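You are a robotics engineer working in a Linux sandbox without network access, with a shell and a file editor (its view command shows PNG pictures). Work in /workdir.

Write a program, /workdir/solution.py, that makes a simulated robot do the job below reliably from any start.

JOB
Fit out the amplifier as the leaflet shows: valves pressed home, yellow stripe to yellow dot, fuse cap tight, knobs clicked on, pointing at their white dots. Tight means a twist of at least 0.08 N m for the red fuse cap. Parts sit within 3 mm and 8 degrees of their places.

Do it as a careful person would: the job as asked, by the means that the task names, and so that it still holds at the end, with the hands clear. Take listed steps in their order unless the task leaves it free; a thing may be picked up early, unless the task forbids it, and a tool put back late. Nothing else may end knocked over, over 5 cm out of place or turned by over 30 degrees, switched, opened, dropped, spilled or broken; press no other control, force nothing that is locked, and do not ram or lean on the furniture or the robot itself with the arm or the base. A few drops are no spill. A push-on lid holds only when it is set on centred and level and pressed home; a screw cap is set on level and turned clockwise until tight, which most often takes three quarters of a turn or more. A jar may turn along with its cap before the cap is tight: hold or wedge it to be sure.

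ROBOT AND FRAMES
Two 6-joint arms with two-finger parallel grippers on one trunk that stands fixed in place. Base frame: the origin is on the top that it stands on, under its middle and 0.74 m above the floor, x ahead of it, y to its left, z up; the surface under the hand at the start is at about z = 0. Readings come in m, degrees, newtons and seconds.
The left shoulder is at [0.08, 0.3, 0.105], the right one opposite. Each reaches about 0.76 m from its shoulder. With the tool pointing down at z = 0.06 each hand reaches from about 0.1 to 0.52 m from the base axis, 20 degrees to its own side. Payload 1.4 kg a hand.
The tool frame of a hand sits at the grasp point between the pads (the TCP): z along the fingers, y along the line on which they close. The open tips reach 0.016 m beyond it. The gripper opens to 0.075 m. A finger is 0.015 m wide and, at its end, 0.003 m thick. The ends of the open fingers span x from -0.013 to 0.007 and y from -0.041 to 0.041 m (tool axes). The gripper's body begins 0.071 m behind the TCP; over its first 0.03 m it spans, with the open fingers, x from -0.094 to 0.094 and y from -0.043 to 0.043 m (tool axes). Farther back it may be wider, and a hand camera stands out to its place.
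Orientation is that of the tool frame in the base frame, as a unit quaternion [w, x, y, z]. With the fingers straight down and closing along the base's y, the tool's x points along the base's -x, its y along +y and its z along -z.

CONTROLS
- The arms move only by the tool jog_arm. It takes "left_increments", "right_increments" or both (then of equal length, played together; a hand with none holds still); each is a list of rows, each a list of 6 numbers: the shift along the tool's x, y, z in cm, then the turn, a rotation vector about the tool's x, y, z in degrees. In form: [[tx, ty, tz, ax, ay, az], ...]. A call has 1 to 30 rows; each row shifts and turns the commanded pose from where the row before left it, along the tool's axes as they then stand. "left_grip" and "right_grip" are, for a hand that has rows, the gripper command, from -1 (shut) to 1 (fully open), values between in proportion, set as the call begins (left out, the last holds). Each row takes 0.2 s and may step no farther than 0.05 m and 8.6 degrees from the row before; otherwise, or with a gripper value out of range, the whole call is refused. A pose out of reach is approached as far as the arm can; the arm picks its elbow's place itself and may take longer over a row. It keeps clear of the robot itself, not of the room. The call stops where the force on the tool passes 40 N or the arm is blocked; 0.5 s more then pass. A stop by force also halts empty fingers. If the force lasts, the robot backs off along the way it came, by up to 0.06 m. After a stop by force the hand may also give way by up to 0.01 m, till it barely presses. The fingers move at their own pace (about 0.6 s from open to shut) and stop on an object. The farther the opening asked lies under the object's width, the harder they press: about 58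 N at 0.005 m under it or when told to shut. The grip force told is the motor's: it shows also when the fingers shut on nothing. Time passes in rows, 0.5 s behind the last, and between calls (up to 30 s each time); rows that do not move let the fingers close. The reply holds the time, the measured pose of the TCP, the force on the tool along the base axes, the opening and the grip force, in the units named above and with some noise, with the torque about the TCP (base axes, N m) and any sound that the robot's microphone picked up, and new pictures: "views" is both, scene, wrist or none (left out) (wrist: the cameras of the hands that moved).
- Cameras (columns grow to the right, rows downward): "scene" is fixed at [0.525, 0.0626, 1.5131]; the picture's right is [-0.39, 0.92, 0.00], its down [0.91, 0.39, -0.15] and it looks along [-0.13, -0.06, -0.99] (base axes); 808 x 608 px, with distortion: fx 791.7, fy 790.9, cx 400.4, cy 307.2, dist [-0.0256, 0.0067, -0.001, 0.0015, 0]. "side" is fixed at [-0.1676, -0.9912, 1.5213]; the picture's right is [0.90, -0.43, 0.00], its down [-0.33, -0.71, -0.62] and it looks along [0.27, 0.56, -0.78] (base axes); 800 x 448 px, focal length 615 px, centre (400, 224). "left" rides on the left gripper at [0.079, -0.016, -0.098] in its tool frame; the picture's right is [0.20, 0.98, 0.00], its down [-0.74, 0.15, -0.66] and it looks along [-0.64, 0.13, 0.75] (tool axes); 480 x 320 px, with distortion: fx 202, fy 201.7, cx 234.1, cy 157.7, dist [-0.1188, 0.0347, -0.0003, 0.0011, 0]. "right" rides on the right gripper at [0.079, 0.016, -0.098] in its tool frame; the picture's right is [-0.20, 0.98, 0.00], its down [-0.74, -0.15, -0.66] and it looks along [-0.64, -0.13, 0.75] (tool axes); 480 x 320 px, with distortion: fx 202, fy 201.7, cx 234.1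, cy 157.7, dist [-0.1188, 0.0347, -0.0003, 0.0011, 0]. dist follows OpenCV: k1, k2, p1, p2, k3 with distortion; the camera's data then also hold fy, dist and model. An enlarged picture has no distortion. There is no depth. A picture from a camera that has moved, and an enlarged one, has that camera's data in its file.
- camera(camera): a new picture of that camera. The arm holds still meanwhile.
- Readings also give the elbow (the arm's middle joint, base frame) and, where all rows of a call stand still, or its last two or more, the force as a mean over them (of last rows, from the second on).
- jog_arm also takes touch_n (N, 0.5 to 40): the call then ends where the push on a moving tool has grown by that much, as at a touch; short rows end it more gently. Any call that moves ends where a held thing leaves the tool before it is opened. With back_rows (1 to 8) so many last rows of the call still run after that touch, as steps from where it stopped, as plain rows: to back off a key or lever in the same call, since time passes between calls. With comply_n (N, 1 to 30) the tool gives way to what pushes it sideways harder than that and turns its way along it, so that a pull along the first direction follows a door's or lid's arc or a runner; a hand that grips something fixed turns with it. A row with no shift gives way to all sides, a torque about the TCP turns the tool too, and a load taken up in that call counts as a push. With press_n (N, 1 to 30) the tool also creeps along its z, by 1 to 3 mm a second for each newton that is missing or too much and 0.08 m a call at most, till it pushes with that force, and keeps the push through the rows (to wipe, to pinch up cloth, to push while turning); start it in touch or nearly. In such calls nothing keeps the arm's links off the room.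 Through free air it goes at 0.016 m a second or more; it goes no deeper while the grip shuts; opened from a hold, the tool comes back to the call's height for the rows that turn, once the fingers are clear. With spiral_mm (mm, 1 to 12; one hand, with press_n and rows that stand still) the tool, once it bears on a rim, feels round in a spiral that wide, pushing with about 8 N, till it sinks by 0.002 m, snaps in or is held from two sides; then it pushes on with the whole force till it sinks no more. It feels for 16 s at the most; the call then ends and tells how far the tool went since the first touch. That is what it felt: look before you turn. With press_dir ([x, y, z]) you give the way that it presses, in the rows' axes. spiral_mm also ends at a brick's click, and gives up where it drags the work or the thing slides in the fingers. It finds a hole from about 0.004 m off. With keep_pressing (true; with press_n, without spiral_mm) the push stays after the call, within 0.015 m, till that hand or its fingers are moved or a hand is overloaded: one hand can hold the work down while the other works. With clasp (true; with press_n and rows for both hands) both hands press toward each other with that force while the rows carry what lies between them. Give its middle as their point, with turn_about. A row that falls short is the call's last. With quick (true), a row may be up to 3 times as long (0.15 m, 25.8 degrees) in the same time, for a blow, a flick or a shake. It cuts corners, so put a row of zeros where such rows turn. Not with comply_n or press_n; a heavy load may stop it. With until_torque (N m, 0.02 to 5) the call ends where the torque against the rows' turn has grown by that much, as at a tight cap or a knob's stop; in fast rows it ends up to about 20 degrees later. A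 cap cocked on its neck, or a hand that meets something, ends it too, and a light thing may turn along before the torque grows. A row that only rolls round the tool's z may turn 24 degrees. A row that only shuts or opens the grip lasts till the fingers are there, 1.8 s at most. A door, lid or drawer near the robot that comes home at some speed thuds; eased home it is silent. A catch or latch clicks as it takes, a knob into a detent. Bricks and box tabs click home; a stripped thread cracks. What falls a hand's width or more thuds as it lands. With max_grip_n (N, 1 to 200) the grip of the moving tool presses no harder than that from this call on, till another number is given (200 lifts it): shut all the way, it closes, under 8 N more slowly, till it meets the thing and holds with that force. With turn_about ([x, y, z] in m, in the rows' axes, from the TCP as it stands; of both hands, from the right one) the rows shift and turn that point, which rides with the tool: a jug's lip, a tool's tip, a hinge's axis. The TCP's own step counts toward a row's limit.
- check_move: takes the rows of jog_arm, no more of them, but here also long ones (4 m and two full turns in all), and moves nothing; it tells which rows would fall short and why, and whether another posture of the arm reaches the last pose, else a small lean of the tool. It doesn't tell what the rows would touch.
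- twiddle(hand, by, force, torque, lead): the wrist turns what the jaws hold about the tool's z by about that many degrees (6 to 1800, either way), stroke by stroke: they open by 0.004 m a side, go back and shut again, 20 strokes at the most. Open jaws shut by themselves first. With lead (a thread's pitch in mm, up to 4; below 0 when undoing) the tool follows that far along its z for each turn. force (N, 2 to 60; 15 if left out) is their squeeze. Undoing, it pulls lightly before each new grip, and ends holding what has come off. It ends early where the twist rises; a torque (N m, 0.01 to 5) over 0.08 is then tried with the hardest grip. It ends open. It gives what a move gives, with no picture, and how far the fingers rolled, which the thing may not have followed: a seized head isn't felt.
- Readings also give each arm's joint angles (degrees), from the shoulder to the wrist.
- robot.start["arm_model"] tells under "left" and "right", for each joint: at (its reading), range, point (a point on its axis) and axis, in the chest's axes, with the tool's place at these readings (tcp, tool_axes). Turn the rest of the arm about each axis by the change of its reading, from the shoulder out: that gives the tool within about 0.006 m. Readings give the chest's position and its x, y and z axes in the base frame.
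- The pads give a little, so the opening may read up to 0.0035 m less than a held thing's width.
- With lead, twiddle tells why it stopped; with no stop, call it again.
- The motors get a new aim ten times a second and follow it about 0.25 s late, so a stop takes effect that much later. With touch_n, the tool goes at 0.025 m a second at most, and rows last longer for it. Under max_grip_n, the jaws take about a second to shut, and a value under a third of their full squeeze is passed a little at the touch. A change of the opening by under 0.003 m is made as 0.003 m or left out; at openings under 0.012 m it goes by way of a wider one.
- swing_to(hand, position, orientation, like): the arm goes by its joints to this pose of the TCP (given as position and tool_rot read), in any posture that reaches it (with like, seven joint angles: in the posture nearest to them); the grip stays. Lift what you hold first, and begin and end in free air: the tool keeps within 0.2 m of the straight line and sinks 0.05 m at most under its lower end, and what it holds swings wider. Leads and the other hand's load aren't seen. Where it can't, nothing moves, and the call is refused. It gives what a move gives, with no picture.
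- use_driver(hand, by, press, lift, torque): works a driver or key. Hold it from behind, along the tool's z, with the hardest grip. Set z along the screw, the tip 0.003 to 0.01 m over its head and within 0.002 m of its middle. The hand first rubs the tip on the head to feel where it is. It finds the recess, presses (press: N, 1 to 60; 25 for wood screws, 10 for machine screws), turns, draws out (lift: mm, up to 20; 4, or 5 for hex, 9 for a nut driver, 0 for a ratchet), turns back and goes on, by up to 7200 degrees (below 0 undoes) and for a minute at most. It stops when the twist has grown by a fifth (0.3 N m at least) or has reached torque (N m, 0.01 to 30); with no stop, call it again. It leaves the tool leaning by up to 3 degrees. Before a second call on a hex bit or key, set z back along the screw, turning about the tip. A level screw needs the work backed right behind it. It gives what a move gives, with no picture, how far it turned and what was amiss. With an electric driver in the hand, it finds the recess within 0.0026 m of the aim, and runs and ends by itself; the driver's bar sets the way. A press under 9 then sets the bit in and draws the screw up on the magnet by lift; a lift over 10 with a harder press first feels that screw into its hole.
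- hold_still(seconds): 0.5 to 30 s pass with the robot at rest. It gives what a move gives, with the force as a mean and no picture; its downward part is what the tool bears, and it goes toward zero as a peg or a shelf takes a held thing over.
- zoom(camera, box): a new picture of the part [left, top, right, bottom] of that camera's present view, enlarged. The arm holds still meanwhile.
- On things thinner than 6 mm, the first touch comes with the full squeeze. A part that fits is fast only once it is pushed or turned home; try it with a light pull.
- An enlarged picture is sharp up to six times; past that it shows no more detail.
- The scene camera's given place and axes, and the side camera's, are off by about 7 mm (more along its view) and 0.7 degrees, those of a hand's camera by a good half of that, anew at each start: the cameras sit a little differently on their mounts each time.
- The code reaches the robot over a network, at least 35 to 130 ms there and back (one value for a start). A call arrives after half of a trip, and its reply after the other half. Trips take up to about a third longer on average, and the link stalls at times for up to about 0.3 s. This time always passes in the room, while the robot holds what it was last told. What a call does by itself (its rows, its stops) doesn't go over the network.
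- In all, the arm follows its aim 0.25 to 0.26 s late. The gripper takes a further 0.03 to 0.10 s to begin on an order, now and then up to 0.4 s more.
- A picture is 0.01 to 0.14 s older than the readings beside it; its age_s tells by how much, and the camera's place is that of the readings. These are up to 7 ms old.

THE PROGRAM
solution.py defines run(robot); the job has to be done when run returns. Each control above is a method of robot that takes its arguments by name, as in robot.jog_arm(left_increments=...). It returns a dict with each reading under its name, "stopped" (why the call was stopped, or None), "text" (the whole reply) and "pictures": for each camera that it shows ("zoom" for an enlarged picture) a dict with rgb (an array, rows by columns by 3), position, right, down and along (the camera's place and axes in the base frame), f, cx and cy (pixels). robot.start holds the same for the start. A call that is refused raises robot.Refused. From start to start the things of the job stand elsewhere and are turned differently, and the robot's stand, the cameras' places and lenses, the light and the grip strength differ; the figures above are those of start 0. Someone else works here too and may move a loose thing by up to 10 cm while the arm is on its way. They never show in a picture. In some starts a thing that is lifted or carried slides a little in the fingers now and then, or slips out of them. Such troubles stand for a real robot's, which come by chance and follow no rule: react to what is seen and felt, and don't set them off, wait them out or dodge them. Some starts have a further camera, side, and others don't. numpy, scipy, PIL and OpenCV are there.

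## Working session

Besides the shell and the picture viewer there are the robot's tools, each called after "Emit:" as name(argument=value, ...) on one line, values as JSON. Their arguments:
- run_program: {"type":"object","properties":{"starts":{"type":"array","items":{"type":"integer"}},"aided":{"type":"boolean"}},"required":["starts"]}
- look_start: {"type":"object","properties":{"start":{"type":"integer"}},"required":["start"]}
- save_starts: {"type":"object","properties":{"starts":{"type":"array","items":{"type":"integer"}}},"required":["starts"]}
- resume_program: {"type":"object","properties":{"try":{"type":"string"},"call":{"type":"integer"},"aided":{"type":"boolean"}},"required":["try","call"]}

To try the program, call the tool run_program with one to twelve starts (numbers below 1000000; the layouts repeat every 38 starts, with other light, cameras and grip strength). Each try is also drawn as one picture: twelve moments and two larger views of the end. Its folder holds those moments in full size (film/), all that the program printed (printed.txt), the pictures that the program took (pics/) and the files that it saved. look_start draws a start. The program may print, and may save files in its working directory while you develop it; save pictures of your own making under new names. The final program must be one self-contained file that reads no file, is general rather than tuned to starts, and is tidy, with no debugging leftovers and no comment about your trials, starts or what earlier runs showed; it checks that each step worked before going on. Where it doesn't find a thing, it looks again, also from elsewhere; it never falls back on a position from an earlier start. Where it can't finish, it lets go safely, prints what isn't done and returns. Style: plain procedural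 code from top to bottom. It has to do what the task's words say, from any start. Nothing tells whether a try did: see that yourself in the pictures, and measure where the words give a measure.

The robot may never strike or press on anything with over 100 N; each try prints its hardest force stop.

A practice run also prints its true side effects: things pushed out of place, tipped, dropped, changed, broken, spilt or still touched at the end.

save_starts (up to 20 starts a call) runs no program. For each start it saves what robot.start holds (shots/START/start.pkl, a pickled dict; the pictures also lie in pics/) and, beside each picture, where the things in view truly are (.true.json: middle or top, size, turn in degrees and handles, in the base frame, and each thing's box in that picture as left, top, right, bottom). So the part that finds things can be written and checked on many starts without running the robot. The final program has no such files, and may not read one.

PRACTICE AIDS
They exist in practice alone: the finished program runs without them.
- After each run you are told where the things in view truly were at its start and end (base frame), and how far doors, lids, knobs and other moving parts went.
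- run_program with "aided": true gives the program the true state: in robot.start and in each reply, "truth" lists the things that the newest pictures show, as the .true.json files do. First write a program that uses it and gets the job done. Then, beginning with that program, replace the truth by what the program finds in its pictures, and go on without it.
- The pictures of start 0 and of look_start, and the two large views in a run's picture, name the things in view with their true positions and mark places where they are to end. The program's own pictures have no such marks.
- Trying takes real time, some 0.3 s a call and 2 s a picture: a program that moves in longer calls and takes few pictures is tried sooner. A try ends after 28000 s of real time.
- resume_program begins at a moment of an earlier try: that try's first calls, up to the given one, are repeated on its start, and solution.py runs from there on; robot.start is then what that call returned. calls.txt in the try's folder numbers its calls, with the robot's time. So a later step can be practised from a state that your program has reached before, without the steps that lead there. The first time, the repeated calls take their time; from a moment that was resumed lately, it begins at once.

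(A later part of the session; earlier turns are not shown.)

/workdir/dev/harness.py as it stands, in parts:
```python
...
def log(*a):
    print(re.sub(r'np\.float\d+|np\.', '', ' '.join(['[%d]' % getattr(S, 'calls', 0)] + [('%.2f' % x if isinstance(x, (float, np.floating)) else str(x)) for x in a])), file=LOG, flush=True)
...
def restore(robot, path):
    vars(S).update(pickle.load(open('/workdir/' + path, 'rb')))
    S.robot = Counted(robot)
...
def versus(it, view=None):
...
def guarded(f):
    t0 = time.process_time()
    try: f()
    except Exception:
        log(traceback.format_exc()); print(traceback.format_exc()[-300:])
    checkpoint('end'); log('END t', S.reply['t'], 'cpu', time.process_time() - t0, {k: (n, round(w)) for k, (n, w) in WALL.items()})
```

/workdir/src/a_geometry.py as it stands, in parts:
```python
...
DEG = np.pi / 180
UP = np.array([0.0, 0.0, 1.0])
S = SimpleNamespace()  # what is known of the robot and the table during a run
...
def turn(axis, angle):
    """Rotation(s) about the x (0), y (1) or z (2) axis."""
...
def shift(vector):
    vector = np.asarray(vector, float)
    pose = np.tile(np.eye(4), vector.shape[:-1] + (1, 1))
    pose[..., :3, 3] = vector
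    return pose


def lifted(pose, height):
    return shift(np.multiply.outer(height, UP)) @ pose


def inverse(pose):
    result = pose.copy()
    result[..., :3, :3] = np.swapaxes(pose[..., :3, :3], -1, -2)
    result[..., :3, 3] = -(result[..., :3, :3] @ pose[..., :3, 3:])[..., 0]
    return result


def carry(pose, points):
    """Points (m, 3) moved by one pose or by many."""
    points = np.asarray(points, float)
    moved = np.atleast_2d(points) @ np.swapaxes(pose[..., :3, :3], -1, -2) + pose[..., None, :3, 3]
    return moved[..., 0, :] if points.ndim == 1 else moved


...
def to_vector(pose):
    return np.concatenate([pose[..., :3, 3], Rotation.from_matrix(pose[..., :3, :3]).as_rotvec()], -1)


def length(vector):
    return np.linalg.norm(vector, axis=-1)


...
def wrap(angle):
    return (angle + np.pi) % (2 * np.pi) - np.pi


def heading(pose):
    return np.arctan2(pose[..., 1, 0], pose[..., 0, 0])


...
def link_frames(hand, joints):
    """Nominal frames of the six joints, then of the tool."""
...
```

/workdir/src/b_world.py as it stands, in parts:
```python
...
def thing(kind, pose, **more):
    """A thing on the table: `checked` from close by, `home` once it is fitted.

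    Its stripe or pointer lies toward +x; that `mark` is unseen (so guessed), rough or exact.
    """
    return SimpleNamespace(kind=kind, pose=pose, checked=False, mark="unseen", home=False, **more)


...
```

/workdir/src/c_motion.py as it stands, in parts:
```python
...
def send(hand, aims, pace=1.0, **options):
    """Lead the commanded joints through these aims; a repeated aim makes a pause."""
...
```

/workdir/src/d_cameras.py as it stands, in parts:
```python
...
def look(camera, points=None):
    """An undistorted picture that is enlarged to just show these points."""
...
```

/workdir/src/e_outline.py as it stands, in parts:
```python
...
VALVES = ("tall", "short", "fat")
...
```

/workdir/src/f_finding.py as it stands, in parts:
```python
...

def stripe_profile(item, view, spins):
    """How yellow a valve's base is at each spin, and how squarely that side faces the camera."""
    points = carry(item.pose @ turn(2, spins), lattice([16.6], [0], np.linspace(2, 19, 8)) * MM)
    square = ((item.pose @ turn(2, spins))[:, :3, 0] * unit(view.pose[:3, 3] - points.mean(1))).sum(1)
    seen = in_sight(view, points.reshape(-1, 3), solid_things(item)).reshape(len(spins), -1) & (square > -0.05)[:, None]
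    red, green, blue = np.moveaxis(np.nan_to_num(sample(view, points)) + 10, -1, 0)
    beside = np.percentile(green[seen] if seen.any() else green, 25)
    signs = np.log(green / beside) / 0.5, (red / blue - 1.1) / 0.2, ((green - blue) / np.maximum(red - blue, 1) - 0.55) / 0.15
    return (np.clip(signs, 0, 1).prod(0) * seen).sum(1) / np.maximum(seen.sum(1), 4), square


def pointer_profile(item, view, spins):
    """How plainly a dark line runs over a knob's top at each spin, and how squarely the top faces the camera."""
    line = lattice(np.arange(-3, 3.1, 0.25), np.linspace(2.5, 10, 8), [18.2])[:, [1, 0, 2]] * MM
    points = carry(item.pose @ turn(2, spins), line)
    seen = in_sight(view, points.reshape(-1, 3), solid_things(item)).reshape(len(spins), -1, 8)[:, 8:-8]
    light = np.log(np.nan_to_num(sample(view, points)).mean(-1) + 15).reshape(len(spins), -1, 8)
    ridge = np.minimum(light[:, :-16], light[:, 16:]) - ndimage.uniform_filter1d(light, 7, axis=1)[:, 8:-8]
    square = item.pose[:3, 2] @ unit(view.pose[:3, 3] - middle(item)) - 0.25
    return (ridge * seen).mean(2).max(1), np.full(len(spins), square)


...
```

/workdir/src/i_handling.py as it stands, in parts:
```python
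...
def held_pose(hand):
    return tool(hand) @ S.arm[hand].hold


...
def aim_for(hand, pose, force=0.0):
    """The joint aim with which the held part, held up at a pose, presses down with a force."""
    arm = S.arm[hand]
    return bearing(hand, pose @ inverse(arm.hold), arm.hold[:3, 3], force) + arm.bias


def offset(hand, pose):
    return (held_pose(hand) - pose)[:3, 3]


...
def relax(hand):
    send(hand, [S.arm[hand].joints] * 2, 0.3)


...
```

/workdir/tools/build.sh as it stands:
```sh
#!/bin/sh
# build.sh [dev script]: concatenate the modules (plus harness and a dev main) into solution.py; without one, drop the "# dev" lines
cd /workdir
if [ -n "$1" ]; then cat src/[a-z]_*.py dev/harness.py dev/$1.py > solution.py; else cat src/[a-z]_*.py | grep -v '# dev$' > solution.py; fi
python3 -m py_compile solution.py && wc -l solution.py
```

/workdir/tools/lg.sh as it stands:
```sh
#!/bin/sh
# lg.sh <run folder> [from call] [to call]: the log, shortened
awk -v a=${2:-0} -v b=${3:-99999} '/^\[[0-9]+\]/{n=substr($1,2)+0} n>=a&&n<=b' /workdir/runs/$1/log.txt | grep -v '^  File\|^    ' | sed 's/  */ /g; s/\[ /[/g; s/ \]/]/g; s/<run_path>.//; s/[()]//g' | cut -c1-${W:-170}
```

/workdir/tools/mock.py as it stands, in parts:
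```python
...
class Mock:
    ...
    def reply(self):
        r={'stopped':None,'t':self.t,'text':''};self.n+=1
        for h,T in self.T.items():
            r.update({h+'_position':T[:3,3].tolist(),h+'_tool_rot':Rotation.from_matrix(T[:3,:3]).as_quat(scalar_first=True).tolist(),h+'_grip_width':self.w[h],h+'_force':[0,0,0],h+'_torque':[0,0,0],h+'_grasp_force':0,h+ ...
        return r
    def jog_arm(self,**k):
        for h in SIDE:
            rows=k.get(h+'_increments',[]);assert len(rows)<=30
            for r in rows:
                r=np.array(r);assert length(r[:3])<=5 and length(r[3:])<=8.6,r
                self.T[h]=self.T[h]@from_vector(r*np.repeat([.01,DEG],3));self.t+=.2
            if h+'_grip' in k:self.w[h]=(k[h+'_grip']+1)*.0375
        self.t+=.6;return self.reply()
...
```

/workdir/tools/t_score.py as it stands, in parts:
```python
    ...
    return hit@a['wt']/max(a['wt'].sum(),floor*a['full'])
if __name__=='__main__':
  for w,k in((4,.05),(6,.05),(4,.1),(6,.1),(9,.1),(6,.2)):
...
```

```bash
cd /workdir && for s in 52 53; do echo; echo == $s; tools/brief.sh 036_start$s | cut -c1-300; done
```

```text
== 52
 scan:s- i:ta2.67e i:ta2.64e i:ta1.66e i:ta1.65e i:sh1.71e i:fa2.59e i:kn1.69e i:kn1.71e i:ca1.69u i:sh1.69e i:kn1.64e i:ca1.72u i:fu1.67u i:ca1.66u
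132 tall l c0.3 L0e g10/38 t259 r.59 h.68 >z66 g9 h.63 f-0. T1 s9 s20 s25! OK.71 dz1.2 sp-0.
170 tall l c0.4 L0e g20/38 t324 r.69 h.67 >z66 g18 h.65 f-0.7 T1 s9 s20 OK.68 dz0.4 sp-0.
218 tall l c7.2 L91e g67/54 t387 r.68 h.73 >z18 g67 h.76 b.33 T1 i:ta1.64e
248 tall l c1.2 L0e g32/66 t446 r.65 h.70 >z66 g32 h.59 f-0.9 T1 s9 s20 s25! OK.64 dz0.1 sp-0.
291 tall l c6.6 L92e g45/55 t515 r.43 h.56 >z18 g41 h.54 b.69 T10 i:ta1.63e
333 tall l c1.2 L0e g32/66 t612 r.62 h.68 >z66 g31 h.63 f-1.1 T1 s9 s20 s25! OK.69 dz0.4 sp0.
370 fat l c10.4 L98e g67/60 t681 r.53 h.60 >z18 g65 h.49 b.43 T1 i:fa1.56r
414 fat l c4.3 L0r g0/56 t755 r.50 h.50 >z18 g1 h.55 b.56 T1 i:fa1.55e
449 fat r c1.1 L0e g32/56 t807 r.57 h.58 >z66 g31 h.53 f-1.5 T1 s9 s20 s25! OK.60 dz-0.3 sp-0.
510 short r c0.4 L0e g20/38 t904 r.69 h.71 >z66 g20 h.70 f-0.2 T1 s9 s20
   542 !! jog_arm stopped in row 20 right hand: the force on the tool passed its limit at 40 N the readings are from after the stop; the 
   543 stop the right arm stopped: stopped in row 20 right hand: the force on the tool passed its limit at 40 True OK.72 dz0.7 sp-0.
548 short l c0.4 L0e g20/38 t964 r.69 h.70 >z66 g21 h.72 f-0.9 T1 s9 s20! OK.68 dz0.3 sp0.
589 can r c1.1 L0u g32/52 t1027 r.62 h.65 >z52 g32 h.70 T3 OK.67 dz0.1
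628 can r c0.5 L0u g20/52 t1087 r.61 h.61 >z52 g20 h.77 T3 OK.71 dz0.1
665 fuse r c1.0 L0u g0/32 t1137 r.67 h.47 >z56 g1 h.45 T1 OK.75 dz-0.2
689 cap r c0.4 L0u g10/21 t1174 r.74 h.76 >z67 g10 h.79 f-1. T1 OK.77 dz-0.4 r.78
   734 stroke right 90 tilt 32.00 1080 1110 1140
   843 screwed 0.78 [0.6 -0.5 -4.4] | err [-0.5 -1.5 -0.4] lean 0/0
843 knob l c8.0 L0e g32/14 t1443 r.73 h.66 >z56 g32 h.68 f-1.2 T9! s20 s25
   896 !! jog_arm stopped in row 7 left hand: the arm was blocked; the commanded pose is now the measured one None
   897 stop the left arm stopped: stopped in row 7 left hand: the arm was blocked; the commanded pose is now t False
   898 SETBACK the knob does not snap home
   901 !! jog_arm None pop scan:s- >z56 g34
   907 !! jog_arm stopped in row 11 left hand: the held thing left the tool; the commanded pose is now the measured one thud
   908 SETBACK the left arm stopped: stopped in row 11 left hand: the held thing left the tool; the commanded pose is now the measured on
   909 LOST knob scan:s-kn scan:r- i:kn2.24u scan:r-kn
1120 knob r c2.7 L0e g10/14 t1876 r.69 h.57 >z56 g13 h.63 f-0.3 T1 s20! OK.73 dz-0.9 sp0.3
1152 knob r c4.1 L0e g32/14 t1926 r.76 h.67 >z56 g33 h.77 f-1.5 T1 s20! OK.78 dz-0. sp-0.4 scan:s-kn scan:r- i:kn2.21u scan:l-kn scan:r- i:kn2.20u scan:r-kn
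   1370 SETBACK no knob can be reached scan:s-kn scan:r- i:kn2.22e scan:l-kn
   1464 Traceback most recent call last:
RuntimeError: time limit
   1464 END t 2401.50 cpu 166.59 {'jog_arm': 946, 2001, 'zoom': 461, 331, 'swing_to': 56, 43}

== 53
 scan:s- i:ta2.63e i:ta3.60r i:fa3.45u i:ta1.57e i:sh1.62e i:kn1.62e i:ca1.67u i:kn1.55e i:ca1.77u i:sh2.62u i:fu1.61u i:kn1.67e i:ca1.64u i:ta2.17u scan:s- i:ta2.25u scan:l-ta scan:l- i:ta2.29u scan:l-ta scan:l- i:ta2.24u scan:r-ta scan:r- i:ta2.29u scan:l-ta scan:l- i:ta2.63r
623 tall l c2.2 L0e g45/38 t713 r.65 h.75 >z66 g42 h.71 f-0.8 T2 s9
   650 !! jog_arm stopped in row 17 left hand: the arm was blocked; the commanded pose is now the measured one None
   651 stop the left arm stopped: stopped in row 17 left hand: the arm was blocked; the commanded pose is now False
   653 !! jog_arm stopped in row 30 left hand: the arm was blocked; the commanded pose is now the measured one None
   654 stop the left arm stopped: stopped in row 30 left hand: the arm was blocked; the commanded pose is now False
   656 !! jog_arm stopped in row 30 left hand: the arm was blocked; the commanded pose is now the measured one snap
   657 stop the left arm stopped: stopped in row 30 left hand: the arm was blocked; the commanded pose is now True OK.64 dz1.8 sp0.
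662 tall l c10.2 L90r g67/54 t791 r.68 h.69 >z18 g68 h.62 b.61 T1 i:ta1.65r
691 tall l c4.3 L0r g0/38 t842 r.63 h.66 >z18 g1 h.68 b.44 T1 i:ta1.63e
720 tall l c1.1 L0e g32/38 t885 r.61 h.61 >z66 g29 h.58 f-1.3 T6 s9 s20 s25 s30 OK.63 dz1.4 sp-0.
777 tall l c5.6 L91e g67/54 t991 r.66 h.71 >z18 g66 h.64 hhanged >z18 g66 h.62 b.37 T1
809 tall l c0.4 L0e g20/52 t1044 r.64 h.73 >z66 g18 h.70 f-1. T1 s9 s9 s9 s9 s9 s9 s9 s9 s9 s9 s9
   850 SETBACK the valve's key does not find its slot scan:s- >z18 g18 h.66 hhanged >z18 g17 h.67 b.31 T1 i:ta1.62u
877 tall l c3.7 L0u g0/38 t1186 r.64 h.70 >z18 g2 h.69 b.43 T1 i:ta1.60u
911 tall l c3.7 L0u g0/38 t1230 r.66 h.69 >z18 g1 h.69 b.42 T1 i:ta1.59u
940 tall l c3.7 L0u g0/38 t1269 r.65 h.69 >z18 g1 h.70 b.42 T1 i:ta1.61r
966 tall l c1.0 L0r g20/66 t1306 r.65 h.70 >z18 g18 h.68 b.26 T1 i:ta1.63e
1002 tall l c0.9 L0e g20/38 t1352 r.51 h.67 >z66 g20 h.74 f-1.7 T2 s9 s20 s25! OK.52 dz1.8 sp0.
1038 tall l c8.8 L92r g135/49 t1416 r.70 h.78 >z17.1 L92 g135 h.80 i:ta2.58e
1078 tall r c5.1 L91e g45/55 t1490 r.65 h.66 >z18 g46 h.67 b.26 T1 i:ta1.66e
1114 tall l c0.5 L0e g20/52 t1557 r.65 h.65 >z66 g17 h.59 f-0.7 T5 s9 s20 s25! OK.68 dz0. sp-0.
1162 fat l c7.0 L99u g78/58 t1642 r.56 h.61 >z30.2 L98 g78 h.58 i:fa2.60u
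1201 fat l c3.7 L97u g56/57 t1713 r.53 h.52 >z18 g57 h.51 b.25 T1 i:fa1.54u
1235 fat l c3.1 L0u g0/56 t1775 r.49 h.56 >z18 g1 h.51 b.49 T1 i:fa1.50e
1265 fat l c0.1 L0e g10/56 t1820 r.50 h.49 >z66 g9 h.56 f-0.7 T4 s9 s20 s25! OK.47 dz3.3 sp0. i:fa1.60e
   1306 again [0.2 -1. 0.4 0. 0. 0.4]
1306 short l c2.2 L0e g45/38 t1885 r.60 h.67 >z66 g44 h.57 f-1.9 T3 s9
   1339 !! jog_arm stopped in row 18 left hand: the arm was blocked; the commanded pose is now the measured one None
   1340 stop the left arm stopped: stopped in row 18 left hand: the arm was blocked; the commanded pose is now False
   1342 !! jog_arm stopped in row 30 left hand: the arm was blocked; the commanded pose is now the measured one None
   1343 stop the left arm stopped: stopped in row 30 left hand: the arm was blocked; the commanded pose is now False
   1345 !! jog_arm stopped in row 30 left hand: the arm was blocked; the commanded pose is now the measured one None
   1346 stop the left arm stopped: stopped in row 30 left hand: the arm was blocked; the commanded pose is now False
   1347 SETBACK the short valve does not snap home scan:s- >z66 g44 h.69 f-0.4 T1 s9
   1377 !! jog_arm stopped in row 19 left hand: the arm was blocked; the commanded pose is now the measured one None
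   1378 stop the left arm stopped: stopped in row 19 left hand: the arm was blocked; the commanded pose is now False
   1380 !! jog_arm stopped in row 30 left hand: the arm was blocked; the commanded pose is now the measured one None
   1381 stop the left arm stopped: stopped in row 30 left hand: the arm was blocked; the commanded pose is now False
   1383 !! jog_arm stopped in row 30 left hand: the arm was blocked; the commanded pose is now the measured one None
   1384 stop the left arm stopped: stopped in row 30 left hand: the arm was blocked; the commanded pose is now False
   1385 SETBACK the short valve does not snap home scan:s- >z18 g46 h.67 b.46 T1
1407 short l c3.9 L0e g32/15 t2073 r.66 h.65 >z66 g32 h.64 f-1.9 T1 s9 s20
   1443 !! jog_arm stopped in row 30 left hand: the arm was blocked; the commanded pose is now the measured one snap
   1444 stop the left arm stopped: stopped in row 30 left hand: the arm was blocked; the commanded pose is now True OK.73 dz0.5 sp-0.
1449 short r c10.4 L94u g120/9 t2141 r.68 h.66 >z19.2 L97 g121 h.69 i:sh2.66e
1479 short l c6.8 L96e g56/38 t2205 r.69 h.60 >z18 g56 h.60 b.59 T1 i:sh1.64e
1512 short l c1.1 L0e g32/38 t2267 r.68 h.69 >z66 g32 h.70 f-1.5 T1 s9 s20 s25 OK.74 dz0.9 sp0.
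1544 can l c2.6 L0u g45/67 t2327 r.63 h.63 >z52 g44 h.61 T3 OK.70 dz0.2
1584 can l c3.5 L0u g56/52 t2387 r.37
   1594 Traceback most recent call last:
RuntimeError: time limit
   1594 END t 2400.50 cpu 310.39 {'jog_arm': 894, 1654, 'zoom': 664, 798, 'swing_to': 35, 33}
```

```bash
cd /workdir && cat > tools/spins.py <<'E'
import re,sys,glob
for f in sorted(glob.glob('/workdir/runs/%s*/log.txt'%sys.argv[1])):
    out=[];cur=None
    for l in open(f):
        w=l.split()
        if len(w)<2: continue
        if w[1]=='hold': m=re.search(r'spin (\S+)',l);hs=m[1] if m else '?'
        if w[1]=='put': kind=w[2];tilt=w[-1];rel=[];n9=0
        if w[1]=='sink' and w[3]=='9': n9+=1
        if w[1]=='relaxed': rel.append(re.search(r'(\S+)\s*\]$',l.strip())[1].strip('['))
        if w[1]=='seated' and kind in('tall','short','fat','knob'):
            m=re.search(r'spin (\S+)',l);out.append(f"{kind[0]}{tilt}:{hs}{'k%d'%n9 if n9>1 else ''}/{rel[-1]}>{-int(m[1]) if m else '?'}")
    print(f.split('/')[-2][-2:],' '.join(out))
E
python3 tools/spins.py 036; W=200 tools/lg.sh 036_start52 843 909
```

```text
50 
51 
52 t9:-0/-0.2>0 t18:-0/0.1>-1 t32:1/0.3>1 t31:1/0.5>-1 f31:-0/-0.3>0 s20:5/0.3>-4 s21:-2/-0.1>3 k13:-3/-0.>0 k33:2/0.1>-1
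53 t42:-1/-0.3>1 t29:7/0.3>-5 t20:8/-0.5>-8 t17:1/-0.5>0 f9:0/-0.2>-3 s32:4/-0.>-5 s32:2/0.1>-2
54 t18:0/0.2>0 t19:3/-0.1>0
55 t1:0/0.2>0 t8:2/0.3>2 t9:5/-0.2>-5 t9:-1/-0.3>1 f18:1/0.2>0 s11:1/-0.1>0 s10:-1/0.2>1 k0:-0/0.1>1 k0:-0/-0.2>1 k0:0/0.2>1
56 t11:-2/0.3>1 t10:-1/0.5>1 t8:7/-0.2>-7 t10:1/-0.1>0 f8:-2/-0.1>1 s21:3/-0.4>1
57 t1:1/0.2>-1 t9:2/0.>0 t9:1/-0.3>-2 t30:1/-0.1>0 f19:-1/0.>1 s10:1/-0.3>-1 s32:-0/0.1>0 k10:0/0.1>0 k0:-1/0.>1 k1:2/-0.2>0
58 t9:-0/0.2>0 t9:-0/-0.4>0 t19:1/-0.2>1 t1:-1/0.1>0 f9:-2/-0.5>1 s11:-0/-0.1>0 s11:1/0.2>0 k19:1/0.3>0 k0:3/-0.2>0 k33:-2/0.8>0
59 t1:0/-0.1>0 t1:-0/0.1>0 t19:3/-0.>-1 t9:-0/0.>0 f19:1/0.1>1 s21:-1/-0.2>0 s10:1/-0.3>-2 k1:-2/0.2>1 k1:-1/-0.>0 k31:-1/-0.4>1
60 t9:1/0.1>-1 t10:1/-0.3>0 t10:-3/0.5>4
61 t9:1/0.4>0 t10:-1/0.1>2 t1:21k5/-0.2>-7 t10:0/0.1>0 f11:4/0.2>-4 s1:-1/0.3>2 s21:-3/-0.>1 k11:2/0.2>-1 k32:1/-0.3>0 k0:-1/0.3>0
[843] screwed 0.78 [0.6 -0.5 -4.4] | err [-0.5 -1.5 -0.4] lean 0/0
[843] === leg knob left cost 8.0 at [13.1 -24.5 0.9] lean 0 exact tilt 32 h 14 open 38 t 1443
[846] resync right [-0.5 0.5 -1.2 0.7 0.3 -0.] [-0.3 0.1 -0.2 0.1 0.3 -0.1]
[849] resync left [-0.2 0.7 -0.8 0.2 0.2 -0.3] [-0.1 0.3 -0.2 0.2 0.2 -0.]
[851] reach knob left 0.73 [-1.6 -1.1 0.] | err [-0.1 -0.9 0.] lean 0/0 spin 1
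[865] hold 0.66 0.66 apart 0.1 moved [1. -0.8 -0.6] [0.2 0.2 0.] w 22.9 | err [-0.6 -1.2 -0.1] lean 0/0 spin -0
[865] spin exact 0.59, 0.11, 4
[865] put knob [316.4 -111.3 56.] lean 0 tilt 32
[867] hold 0.68 0.68 apart 0.7 moved [1.5 -0.9 -0.8] [0.2 1.6 0.] w 22.9 | err [-0.7 0.9 0.4] lean 2/0 spin 1
[867] spin exact 0.53, 0.09, 3
[875] felt [-0.3 -0. -1.2] [0.4, 0.7, 4.0]
[875] change [-0.3 0.5 0.7] -0.39
[879] tap 12 [0. 0.] [-0.7 1.1 10.9] [-1.3, 1.9, 4.6]
[880] tap 12 [0.5 -0.5] [0.4 0.4 11.3] [-1.2, 1.4, 4.2]
[881] tap 12 [0. -1.] [0.3 0.3 11.3] [0.1, 0.6, 4.5]
[882] tap 12 [-0.5 -1.5] [0.5 -2.1 11.6] [-0.1, 0.4, 6.1]
[883] tap 12 [-1.5 -1.] [-1. -2.9 11.8] [0.7, 0.2, 5.2]
[884] tap 12 [-1.5 -0.5] [-1. -2.9 11.8] [-1.2, 0.1, 5.0]
[885] tap 12 [-2. -0.5] [-2.6 -1.7 11.6] [-1.0, 0.7, 4.9]
[886] tap 12 [2. 0.] [-0.5 -0.8 11.6] [0.0, -0.1, 6.5]
[887] tap 12 [2. 0.] [-0.1 1.6 10.2] [-0.3, -0.1, 5.4]
[888] sink 8 8 [-1.7 1.5 -1.4] [-0.8, 0.9, 6.7] snap
[889] sink 0 3 [-1.3 0.9 -0.9] [0.5, 1.0, 3.4] 
[890] sink -1 20 [-3.1 6.1 -5.8] [0.5, 1.1, 21.0] 
[891] relaxed [-1.6 0.1 -0.5] [0.1 -0.2 0.5]
[893] sink -1 25 [-2.6 8. -11.3] [0.5, 0.2, 23.3] 
[894] relaxed [-1.4 0.3 -1.] [0.6 0.2 0.4]
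[896] !! jog_arm stopped in row 7 left hand: the arm was blocked; the commanded pose is now the measured one None
[897] stop the left arm stopped: stopped in row 7 left hand: the arm was blocked; the commanded pose is now t False
[898] relaxed [-1.1 0.3 -0.4] [0.1 0.3 0.2]
[898] SETBACK the knob does not snap home
[901] !! jog_arm None pop
[906] scan scene missing []
[906] put knob [316.4 -111.3 56.] lean 0 tilt 34
[907] !! jog_arm stopped in row 11 left hand: the held thing left the tool; the commanded pose is now the measured one thud
[908] SETBACK the left arm stopped: stopped in row 11 left hand: the held thing left the tool; the commanded pose is now the measured one
[909] LOST knob
```

```bash
cd /workdir && cat > /tmp/sp.py <<'E'
import re,sys,glob,numpy as np
rows=[]
for f in sorted(glob.glob('/workdir/runs/03[3-6]*/log.txt')):
    L=open(f).read().splitlines()
    for i,l in enumerate(L):
        w=l.split()
        if len(w)<3: continue
        if w[1]=='inspect' and w[2] in('tall','short','fat') and 'spin' in l and 'unseen' not in l:
            m=re.search(r'\(\(([\d.]+)\), \(([-\d.]+)\), (-?\d+)\)',l)
            if m and float(m[1])>.5: rows.append(('I',w[2],float(m[1]),float(m[2]),int(re.search(r'spin (\S+)',l)[1]),f.split('/')[-2],w[0],int(w[3])))
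        if w[1]=='===': kind=w[3]
        if w[1]=='hold' and 'spin' in l and kind!='knob' and i+1<len(L) and 'spin' in L[i+1]:
            m=re.search(r'\(\(([\d.]+)\), \(([-\d.]+)\), (-?\d+)\)',L[i+1])
            if m and float(m[1])>.5 and float(m[2])>.28: rows.append(('H',kind,float(m[1]),float(m[2]),int(re.search(r'spin (\S+)',l)[1])+int(m[3]),f.split('/')[-2],w[0],int(re.search(r'spin (\S+)',l)[1])))
for t in 'IH':
  for a,b in((0,.28),(.28,.35),(.35,.45),(.45,.6),(.6,.75),(.75,1)):
    e=[(r[4]+180)%360-180 for r in rows if r[0]==t and a<=r[3]<b]
    print(t,a,len(e),sorted(np.abs(e).tolist())[::-1][:14], 'rms %.1f'%np.sqrt(np.mean(np.minimum(np.square(e),100))) if e else '')
for r in rows:
    if abs((r[4]+180)%360-180)>=5 and r[3]>.28: print(r)
E
python3 /tmp/sp.py
```

```text
I 0 5 [47, 14, 5, 2, 1] rms 6.8
I 0.28 7 [8, 7, 5, 2, 1, 1, 1] rms 4.6
I 0.35 12 [6, 6, 4, 3, 2, 2, 2, 1, 1, 0, 0, 0] rms 3.0
I 0.45 23 [2, 2, 2, 2, 2, 2, 1, 1, 1, 1, 1, 1, 1, 1] rms 1.2
I 0.6 33 [2, 2, 2, 2, 2, 2, 1, 1, 1, 1, 1, 1, 1, 1] rms 1.0
I 0.75 10 [3, 2, 1, 1, 1, 1, 0, 0, 0, 0] rms 1.3
H 0 0 [] 
H 0.28 13 [5, 4, 4, 3, 2, 2, 2, 2, 1, 1, 1, 1, 0] rms 2.6
H 0.35 14 [45, 4, 3, 3, 2, 2, 1, 1, 1, 1, 1, 0, 0, 0] rms 3.2
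H 0.45 38 [45, 6, 3, 3, 2, 2, 2, 2, 2, 2, 2, 1, 1, 1] rms 2.3
H 0.6 14 [1, 1, 1, 1, 1, 1, 1, 1, 1, 0, 0, 0, 0, 0] rms 0.8
H 0.75 0 [] 
('I', 'tall', 0.94, 0.44, -6, '033_start44', '[364]', 2)
('H', 'tall', 1.0, 0.32, 5, '033_start44', '[415]', 0)
('H', 'tall', 1.0, 0.46, -6, '036_start50', '[192]', -2)
('I', 'tall', 1.0, 0.31, 7, '036_start53', '[720]', 1)
('H', 'tall', 0.74, 0.44, 45, '036_start53', '[796]', 4)
('H', 'tall', 0.74, 0.45, 45, '036_start53', '[799]', 45)
('I', 'tall', 0.99, 0.32, 8, '036_start53', '[1002]', 1)
('I', 'tall', 1.0, 0.31, 5, '036_start55', '[106]', 1)
('I', 'tall', 0.97, 0.36, 6, '036_start56', '[284]', 1)
```

```bash
cd /workdir && cat tools/lib.py tools/ov.py; grep -n "spin 2[0-9]\|spin -2[0-9]" runs/036_start61/log.txt | head; grep -A1 "^\[79[3-9]\] hold\|^\[777\]" runs/036_start53/log.txt | cut -c1-200
```

```text
# offline access to the program's modules
import glob,pickle,sys,os,time
for f in sorted(glob.glob('/workdir/src/[a-z]_*.py')): exec(compile(open(f).read(),f,'exec'))
np.set_printoptions(precision=2,suppress=True,linewidth=170)
def fake(start): set_up(SimpleNamespace(start=start))
def drawn(view,items,others=(),size=None,crop=None):
    im=view.rgb.astype(np.uint8);K=2;im=cv2.resize(im,None,fx=K,fy=K,interpolation=cv2.INTER_CUBIC)
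    for it in items:
        P=edge_profiles(view,it,2*MM,others)[0]
        for u in (project(view,P) if len(P) else []): cv2.circle(im,tuple(np.rint((u+.5)*K-.5).astype(int)),1,(0,255,0),-1)
    if crop is not None:
        u=project(view,middle(items[0]));w=int(crop*view.f/length(middle(items[0])-view.pose[:3,3])*K);im=cv2.getRectSubPix(im,(w,w),tuple(map(float,u*K)))
    return im if size is None else cv2.resize(im,size,interpolation=cv2.INTER_AREA)
def sheet(ims,cols,name='view/a.png'):
    ims=list(ims)+[ims[0]*0]*(-len(ims)%cols);cv2.imwrite('/workdir/'+name,np.vstack([np.hstack(ims[k:k+cols]) for k in range(0,len(ims),cols)])[...,::-1])
def log(*a): print(*a)
def versus(it,view=None): return ''
def checkpoint(n): pass
# ov.py <run folder> calls...: draw the fits that were saved at these calls
exec(open('/workdir/tools/lib.py').read());ims=[]
for c in sys.argv[2:]:
    v,kind,pose,others,_=pickle.load(open(f'runs/{sys.argv[1]}/v/{c}.pkl','rb'))
    im=drawn(v,[thing(kind,pose)],[thing(*o) for o in others],(450,300));cv2.putText(im,c+' '+kind,(3,15),0,.5,(255,255,0),2);ims.append(im)
sheet(ims,min(4,len(ims)))
66:[246] hold 0.63 0.70 apart 3.2  moved [1.4 0.2 1.7] [-0.1 -0.9 -0. ] w 27.4 | err [-4.3  0.2  2.9] lean 2/2 spin 22
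72:[261] reach tall right 0.57 [-0.8  0.6  0. ] | err [-3.4  0.1 -0. ] lean 0/0 spin 22
73:[275] hold 0.72 0.74 apart 3.0  moved [ 0.9 -1.4 -0. ] [ 0.6 -0.6 -0. ] w 27.0 | err [-1.7 -0.9  0.5] lean 1/0 spin 22
77:[279] hold 0.69 0.69 apart 0.6  moved [ 0.6 -1.4  0. ] [ 0.8 -0.8 -0. ] w 27.0 | err [ 0.4 -0.5  0.3] lean 0/0 spin 21
222:[639] inspect short 2 [(0.27), (0.58), (0.34)] 0.58 unseen ((0.0), (-0.0), 125) | err [-1.1 -0.7 -0.5] lean 0/0 spin -26
224:[644] reach short right 0.70 [-1.9  1.   0. ] | err [-3.1  0.3 -0.5] lean 0/0 spin -26
225:[664] hold 0.73 0.76 apart 2.5  moved [-1.5 -1.6  0.6] [ 0.7  0.6 -0.1] w 25.0 | err [-4.7  1.5 -0. ] lean 1/0 spin -26
[777] seated 0.63 [ 0.2 -0.7  1.4 -0.  -0.  -0. ] False | err [0.7 3.2 0.4] lean 0/2 spin 5
[777] === leg tall left cost 5.6 at [49.8 53.9  1.5] lean 91 exact tilt 67 h 54 open 43 t 991
[780] reach tall left 0.66 [-0.2  0.   1.1] | err [-1.2  2.7  1. ] lean 92/92
[793] hold 0.71 0.78 apart 2.4  moved [0.1 1.  1.4] [-0.3 -1.3  0.2] w 27.3 | err [-1.3  1.4  0.5] lean 90/92
[793]   spin rough ((0.14), (0.4), 38)
--
[796] hold 0.64 0.71 apart 3.3  moved [0.2 1.6 1.4] [-0.5 -1.2  0.5] w 27.3 | err [-0.3  1.7  0.4] lean 1/2 spin 4
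[796]   spin exact ((0.74), (0.44), 41)
--
[799] hold 0.62 0.71 apart 3.9  moved [ 1.   1.2 -0. ] [-0.4  0.4  0.3] w 27.3 | err [-1.3  2.4  1.1] lean 3/2 spin 45
[799]   spin exact ((0.74), (0.45), 0)
```

```bash
cd /workdir && sed -n 60,72p runs/036_start61/log.txt | cut -c1-180; python3 tools/ov.py 036_start53 793 796 799 1002 && cp view/a.png view/b.png && python3 tools/ov.py 036_start61 246 261 275 279 && python3 -c "
import cv2,numpy as np
cv2.imwrite('view/a.png',np.vstack([cv2.imread('view/b.png'),cv2.imread('view/a.png')]))"
```

```text
[229]   resync right [ 0.4 -0.3  0.8 -0.3 -0.4  0.2] [ 0.2 -0.2  0.3 -0.2 -0.3  0. ]
[232] reach tall left 0.58 [ 1.3  0.4 -0.8] | err [-2.1  3.7  1.7] lean 92/92
[243] hold 0.63 0.69 apart 8.1  moved [2.1 1.4 0. ] [-0.5  0.9  0.6] w 27.4 | err [-1.9  3.2  1.9] lean 93/92
[243]   spin exact ((1.0), (0.39), 17)
[243] put tall [279.3  84.   18. ] lean 0 tilt 68
[245]   resync left [-1.5 -0.4  1.4 -3.   1.2 -1.3] [-0.3 -0.2  0.1 -0.7  0.3 -0.2]
[246] hold 0.63 0.70 apart 3.2  moved [1.4 0.2 1.7] [-0.1 -0.9 -0. ] w 27.4 | err [-4.3  0.2  2.9] lean 2/2 spin 22
[246]   spin exact ((0.11), (0.73), 96)
[247]   block 0.27 0.75 [ 2.4 -2.7  0. ] | err [ 0.3 -3.3  0. ] lean 0/0
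[252]   tap 14 [0. 0.] [-4.2  3.3  2.5] [0.2, -0.4, 2.8]
[253]   sink 0 2.50 [ 1.4 -1.2  2.3] [-2.0, 0.0, 4.6] 
[256] === leg tall right cost 0.0 at [27.7  8.6  6.3] lean 0 exact tilt 0 h 38 open 43 t 521
[261] reach tall right 0.57 [-0.8  0.6  0. ] | err [-3.4  0.1 -0. ] lean 0/0 spin 22
```

View /workdir/view/a.png

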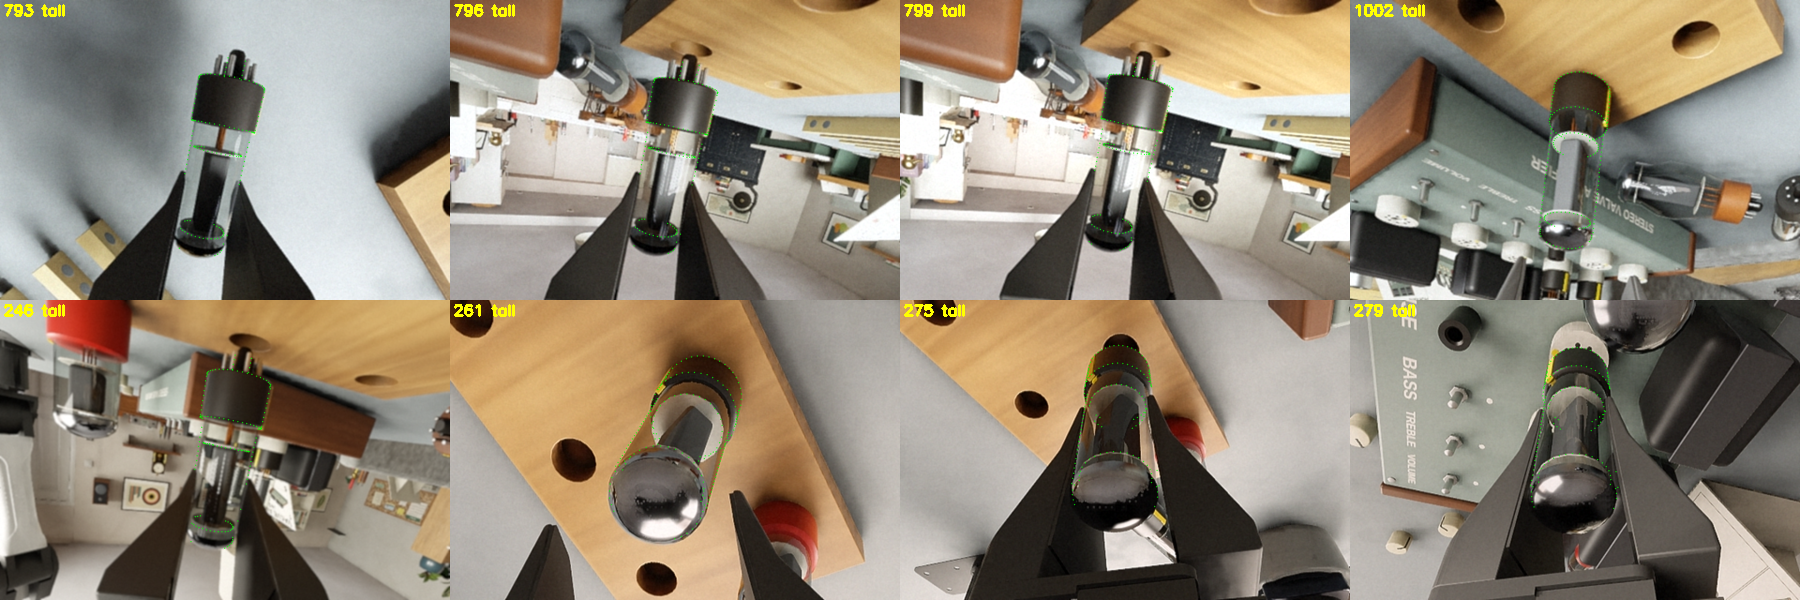

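```bash
cd /workdir && cat > tools/t_spin.py <<'E'
# stripe measurement against the truth on saved views of standing valves
exec(open('/workdir/tools/lib.py').read());import re
def cases():
    for f in sorted(glob.glob('/workdir/runs/03[3-6]*/log.txt')):
        for l in open(f):
            w=l.split()
            m=re.search(r'lean \d/\d spin (\S+)',l)
            if m and w[1] in('inspect','hold','reach','seated'):
                p=f[:-7]+'v/%s.pkl'%w[0][1:-1]
                if not os.path.exists(p): continue
                v,kind,pose,others,_=pickle.load(open(p,'rb'))
                if kind in VALVES:
                    v.colours={};S.things=[thing(*o) for o in others]
                    yield f.split('/')[-2][-2:]+'/'+w[0][1:-1],w[1],v,thing(kind,pose@turn(2,-int(m[1])*DEG))
if __name__=='__main__' and len(sys.argv)>1:
    spins=np.arange(0,360,1.5)*DEG;rows=[]
    src=open('src/f_finding.py').read();fn=src[src.index('def stripe_profile'):src.index('def pointer_profile')]
    for name,how,v,it in cases():
        e=carry(inverse(it.pose),v.pose[:3,3])-[0,0,.011];r=[np.degrees(np.arctan2(e[1],e[0])),np.degrees(np.arctan2(e[2],np.hypot(*e[:2])))]
        for rad in('15.6','15.9','16.2','16.6'):
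            exec(fn.replace('16.6',rad));profile,square=stripe_profile(it,v,spins)
            profile = ndimage.gaussian_filter1d(profile, 1.5, mode="wrap");offsets = wrap(spins - spins[profile.argmax()])
            crest = np.maximum(profile - 0.5 * profile.max(), 1e-9) * (np.abs(offsets) < 25 * DEG)
            r+=[profile.max(),wrap(spins[profile.argmax()] + np.average(offsets, weights=crest))/DEG]
        rows.append((name,how,it.kind,square[0],*r))
    pickle.dump(rows,open('/tmp/rows.pkl','wb'))
E
export OMP_NUM_THREADS=1; python3 tools/t_spin.py 1 && python3 - <<'E'
import pickle,numpy as np
np.set_printoptions(precision=1,suppress=True,linewidth=170)
R=pickle.load(open('/tmp/rows.pkl','rb'));A=np.array([r[3:] for r in R]);print(len(A))
for lo,hi in((0,20),(20,35),(35,50),(50,60),(60,70),(70,80),(80,95)):
  for e0,e1 in((0,45),(45,90)):
    m=(np.abs(A[:,1])>=lo)&(np.abs(A[:,1])<hi)&(A[:,2]>=e0)&(A[:,2]<e1);s=''
    for k in range(4):
        ok=m&(A[:,3+2*k]>.5)&(np.abs(A[:,4+2*k])<25);e=A[ok,4+2*k]*np.sign(A[ok,1])
        s+=' | %3d %5.1f %4.1f'%(ok.sum(),e.mean(),e.std()) if ok.sum() else ' |'
    print(lo,e0,'n%3d'%m.sum(),s)
for k in range(4): print([(r[0],round(r[6+2*k],2),round(r[7+2*k])) for r in R if r[6+2*k]>.4 and abs(r[7+2*k])>15])
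E
```

```text
558
0 0 n 29  |  29  -0.3  0.9 |  29  -0.1  0.9 |  29   0.1  0.9 |  29   0.4  0.9
0 45 n 73  |  73  -0.6  1.0 |  72  -0.3  0.9 |  72  -0.0  0.9 |  71   0.3  0.8
20 0 n 20  |  19  -1.8  1.3 |  19  -1.0  1.2 |  19  -0.4  1.0 |  19   0.5  1.0
20 45 n 36  |  36  -1.5  1.5 |  36  -0.8  1.4 |  36  -0.0  1.4 |  36   0.9  1.3
35 0 n 28  |  28  -4.7  4.0 |  28  -3.0  3.3 |  28  -1.4  2.7 |  28   0.3  2.1
35 45 n 39  |  34  -3.9  1.9 |  35  -2.3  1.7 |  35  -0.9  1.5 |  35   0.9  1.4
50 0 n 21  |  21  -6.8  3.0 |  21  -4.1  2.8 |  21  -1.6  2.4 |  21   1.5  1.7
50 45 n 26  |  26  -7.2  2.6 |  26  -5.3  2.9 |  25  -2.8  3.1 |  25   1.4  2.4
60 0 n 43  |  40  -5.5  1.7 |  42  -4.5  2.6 |  42  -2.3  2.7 |  41   1.5  3.9
60 45 n 15  |  13  -5.9  4.6 |  13  -4.1  4.8 |  13  -2.3  4.7 |  12   0.1  3.0
70 0 n 11  |  11  -4.2  1.9 |  11  -2.6  1.5 |  11  -1.1  1.7 |  11   1.7  3.7
70 45 n 24  |  19  -3.2  4.8 |  20  -1.2  4.7 |  20   0.6  4.6 |  17   4.0  4.7
80 0 n  9  |   1   9.8  0.0 |   2  12.2  0.3 |   5   6.3  7.3 |   6   8.9  6.8
80 45 n 37  |  10   6.2  2.9 |  13   6.1  3.7 |  20   6.9  3.2 |  21   9.9  3.3
[('44/315', np.float64(0.94), 21), ('44/508', np.float64(0.6), -56), ('50/192', np.float64(1.0), -20), ('52/237', np.float64(0.49), 44), ('53/796', np.float64(0.77), 35), ('53/799', np.float64(0.82), 36), ('56/481', np.float64(0.77), 141), ('57/350', np.float64(0.64), 162), ('59/385', np.float64(0.67), 18)]
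[('44/315', np.float64(0.93), 22), ('44/508', np.float64(0.64), -57), ('50/192', np.float64(1.0), -15), ('52/237', np.float64(0.49), 46), ('53/707', np.float64(0.46), 60), ('53/709', np.float64(0.4), 59), ('53/796', np.float64(0.76), 37), ('53/799', np.float64(0.8), 37), ('53/897', np.float64(0.44), 65), ('53/954', np.float64(0.46), 44), ('56/481', np.float64(0.72), 137), ('58/235', np.float64(0.41), 43), ('59/385', np.float64(0.77), 20)]
[('44/315', np.float64(0.89), 24), ('44/508', np.float64(0.64), -57), ('52/237', np.float64(0.47), 48), ('53/707', np.float64(0.55), 62), ('53/709', np.float64(0.45), 61), ('53/796', np.float64(0.77), 41), ('53/799', np.float64(0.76), 41), ('53/825', np.float64(0.51), 77), ('53/863', np.float64(0.46), 78), ('53/865', np.float64(0.43), 79), ('53/895', np.float64(0.49), 67), ('53/897', np.float64(0.55), 66), ('53/926', np.float64(0.49), 56), ('53/928', np.float64(0.47), 57), ('53/954', np.float64(0.54), 46), ('53/956', np.float64(0.48), 45), ('53/1544', np.float64(0.46), 16), ('56/481', np.float64(0.72), 136), ('58/235', np.float64(0.44), 45), ('59/385', np.float64(0.82), 22)]
[('44/315', np.float64(0.85), 28), ('44/508', np.float64(0.56), -61), ('52/237', np.float64(0.48), 50), ('53/707', np.float64(0.57), 64), ('53/709', np.float64(0.53), 62), ('53/796', np.float64(0.75), 45), ('53/799', np.float64(0.74), 45), ('53/825', np.float64(0.64), 79), ('53/863', np.float64(0.54), 80), ('53/865', np.float64(0.56), 81), ('53/895', np.float64(0.56), 69), ('53/897', np.float64(0.63), 68), ('53/926', np.float64(0.57), 58), ('53/928', np.float64(0.58), 58), ('53/954', np.float64(0.64), 47), ('53/956', np.float64(0.55), 47), ('53/985', np.float64(0.41), 34), ('53/987', np.float64(0.5), 34), ('53/1515', np.float64(0.44), 17), ('53/1523', np.float64(0.5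), -180), ('53/1544', np.float64(0.73), 21), ('54/198', np.float64(0.45), 25), ('56/269', np.float64(1.0), 17), ('56/481', np.float64(0.67), 134), ('57/350', np.float64(0.99), 18), ('58/235', np.float64(0.47), 52), ('59/385', np.float64(0.78), 26)]
```

```bash
cd /workdir && ls runs/036_start50/ck_* runs/036_start56/ck_* | tr '\n' ' ' | sed 's/runs.036_start//g'; grep -n "put tall" runs/036_start56/log.txt | cut -c1-100; W=150 tools/lg.sh 036_start50 190 236 | grep -v resync
```

```text
50/ck_175.pkl 50/ck_190.pkl 50/ck_246.pkl 50/ck_256.pkl 50/ck_271.pkl 50/ck_282.pkl 50/ck_300.pkl 50/ck_311.pkl 50/ck_323.pkl 50/ck_335.pkl 50/ck_351.pkl 50/ck_360.pkl 50/ck_372.pkl 50/ck_381.pkl 50/ck_394.pkl 50/ck_403.pkl 50/ck_416.pkl 50/ck_429.pkl 50/ck_442.pkl 50/ck_451.pkl 50/ck_464.pkl 50/ck_473.pkl 50/ck_486.pkl 50/ck_496.pkl 50/ck_523.pkl 50/ck_68.pkl 56/ck_143.pkl 56/ck_160.pkl 56/ck_180.pkl 56/ck_197.pkl 56/ck_218.pkl 56/ck_238.pkl 56/ck_248.pkl 56/ck_267.pkl 56/ck_282.pkl 56/ck_298.pkl 56/ck_318.pkl 56/ck_334.pkl 56/ck_347.pkl 56/ck_368.pkl 56/ck_389.pkl 56/ck_405.pkl 56/ck_424.pkl 56/ck_479.pkl 56/ck_481.pkl 56/ck_496.pkl 56/ck_522.pkl 56/ck_533.pkl 56/ck_549.pkl 56/ck_552.pkl 56/ck_572.pkl 56/ck_588.pkl 56/ck_597.pkl 56/ck_624.pkl 56/ck_639.pkl 56/ck_666.pkl 56/ck_687.pkl 56/ck_69.pkl 56/ck_694.pkl 56/ck_700.pkl 56/ck_706.pkl 56/ck_712.pkl 24:[160] put tall [464.  119.6  66. ] lean 0 tilt 11
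40:[197] put tall [406.  119.4  66. ] lean 0 tilt 10
59:[238] put tall [ 302.7 -200.6   17.1] lean 92 tilt 134
68:[267] put tall [337.1 311.9  18. ] lean 0 tilt 68
79:[298] put tall [348.  119.3  66. ] lean 0 tilt 8
97:[334] put tall [399.  -40.5  18. ] lean 0 tilt 44
108:[368] put tall [290.  119.2  66. ] lean 0 tilt 10
[190] hold 0.68 0.75 apart 3.4 moved [-2.6 1.5 2.2] [-0.4 -2.2 0.1] w 27.5 | err [1.2 4.2 -1.2] lean 2/1 spin -0
[190] spin exact 1.0, 0.52, -1
[190] put tall [620. 49.9 66.] lean 0 tilt 43
[192] hold 0.70 0.72 apart 1.5 moved [-3.6 0.9 3.] [-0.3 -3.6 0.1] w 27.5 | err [2.8 0.4 -0.3] lean 1/3 spin -2
[192] spin exact 1.0, 0.46, -4
[200] felt [-1. 0.3 -1.1] [0.9, 0.4, 3.8]
[200] change [-0.4 0.2 0.6] -0.42
[209] tap 13 [0. 0.] [-1.2 0.2 12.3] [-0.8, 0.3, 4.2]
[210] tap 13 [0.5 0.] [0.3 0.4 12.5] [0.0, -0.3, 4.8]
[211] tap 13 [0.5 -1.] [0.5 -0.3 12.4] [0.6, 0.6, 3.7]
[212] tap 13 [-0.5 -2.] [-0.5 -0.8 12.1] [0.5, -1.0, 3.4]
[213] tap 13 [0.5 2.] [-0.5 0.7 12.7] [1.9, 0.2, 6.0]
[214] tap 13 [2. 1.] [0.8 0.2 11.9] [-3.8, 0.0, 1.9]
[215] tap 13 [1. -2.] [1.6 -1. 13.] [2.2, -0.8, 5.7]
[216] tap 13 [0.5 2.5] [0.5 2.7 12.3] [-0.8, -0.8, 3.9]
[217] tap 13 [-0.5 -2.5] [0.6 -0.1 12.7] [2.1, -0.5, 4.6]
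[218] tap 13 [-0.5 -2.5] [0.2 -1.3 12.1] [-2.9, 1.0, 2.8]
[219] tap 13 [-2. -2.] [-1.8 -2.2 12.] [-2.4, 0.2, 3.3]
[220] tap 13 [-2. 2.] [-2.1 1.8 12.3] [-0.3, 0.0, 4.0]
[221] tap 13 [2.5 1.5] [2.7 1.8 12.4] [1.1, 0.1, 5.1]
[222] tap 13 [-3. -0.5] [-2. 0.3 11.9] [-2.2, 1.6, 1.9]
[223] tap 13 [1. -3.] [1.4 -1.3 11.8] [-3.2, 0.8, 2.6]
[224] tap 13 [0.5 -3.5] [0.9 -2.5 12.7] [1.9, -0.4, 5.6]
[225] tap 13 [3.5 -0.5] [4.5 -2.3 10.4] [0.1, -0.5, 4.3]
[226] sink 9 8 [-0.6 0.8 4.5] [-0.5, -0.4, 7.3] 
[227] sink 5 9 [-1. 1. 4.] [0.5, -0.5, 8.6] 
[228] !! jog_arm stopped in row 19 left hand: the arm was blocked; the commanded pose is now the measured one None
[229] stop the left arm stopped: stopped in row 19 left hand: the arm was blocked; the commanded pose is now False
[230] relaxed [0.7 -1.6 4.3] [0.3 0.5 -0.4]
[231] !! jog_arm stopped in row 30 left hand: the arm was blocked; the commanded pose is now the measured one None
[232] stop the left arm stopped: stopped in row 30 left hand: the arm was blocked; the commanded pose is now False
[233] relaxed [1. -2.1 4.5] [0.6 0.3 0.]
[234] !! jog_arm stopped in row 30 left hand: the arm was blocked; the commanded pose is now the measured one None
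[235] stop the left arm stopped: stopped in row 30 left hand: the arm was blocked; the commanded pose is now False
[236] relaxed [1.1 -0.6 4.4] [0.3 0.3 0.2]
[236] SETBACK the tall valve does not snap home
```

```bash
cd /workdir && cat > dev/x4.py <<'E'
def lagof(hand):
    arm = S.arm[hand]; c = link_frames(hand, arm.aim)[6]; m = link_frames(hand, arm.joints)[6]
    v = to_vector(inverse(m) @ c); return 'lag %.0fmm %.1fdeg' % (length(v[:3]) * 1000, length(v[3:]) / DEG), (arm.aim - arm.joints) / DEG
def press_home(hand, goal):
    arm = S.arm[hand]
    goal = shift(offset(hand, goal) * [1, 1, 0]) @ goal; h = offset(hand, goal)[2]
    for a in [0, 2, 4, 6, 8, 10, 12, 14, 6, 0, -2, -4, -6, -8, -10, -12, -14, -16, -18, -8, 0]:
        send(hand, [aim_for(hand, lifted(goal, h) @ turn(2, a * DEG), 3)] * 2, 0.3)
        log('twist', a, round(heading(inverse(goal) @ held_pose(hand)) / DEG, 1), S.reply[hand + '_torque'], offset(hand, goal) * 1000)
        if a in (14, -18, 0):
            arm.held.pose = held_pose(hand); log('   ', versus(arm.held, look(hand)) if look(hand) and S.robot.jog_arm(**{hand + '_increments': [[0] * 6]}, views='wrist') else '')
    if TILTED:
        for f in (10, 14, 17, 20, 23, 26):
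            try:
                send(hand, [aim_for(hand, lifted(goal, h), f)] * 2, 0.12)
                log('plain', f, S.reply[hand + '_force'], offset(hand, goal) * 1000, *lagof(hand), S.clicked)
            except Setback as e: log('stop', f); break
        relax(hand)
        down = (link_frames(hand, arm.aim)[6][:3, :3].T @ -UP).tolist()
        for f in (10, 17, 23, 27, 30):
            try:
                down = (link_frames(hand, arm.aim)[6][:3, :3].T @ -UP).tolist()
                send(hand, [aim_for(hand, lifted(goal, h), f)] * 2, 0.25, press_n=f, press_dir=down)
                log('pressn', f, S.reply[hand + '_force'], offset(hand, goal) * 1000, *lagof(hand), S.clicked, S.reply['text'][:300])
                if S.clicked: break
            except Setback as e: log('stop', f, S.reply['text'][:400]); break
    raise RuntimeError('done')
def run(robot):
    TILTED = robot.start['left_position'][1] < .3
    restore(robot, CK); S.truth = robot.start.get('truth') or S.truth
    S.clicked = False
    guarded(work)
E
sed -i 's/^    TILTED = robot.*$//' dev/x4.py; cp dev/x4.py dev/_x.py; echo "CK, TILTED = 'runs/036_start50/ck_190.pkl', True" >> dev/_x.py; tools/build.sh _x
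```

```text
2338 solution.py
```

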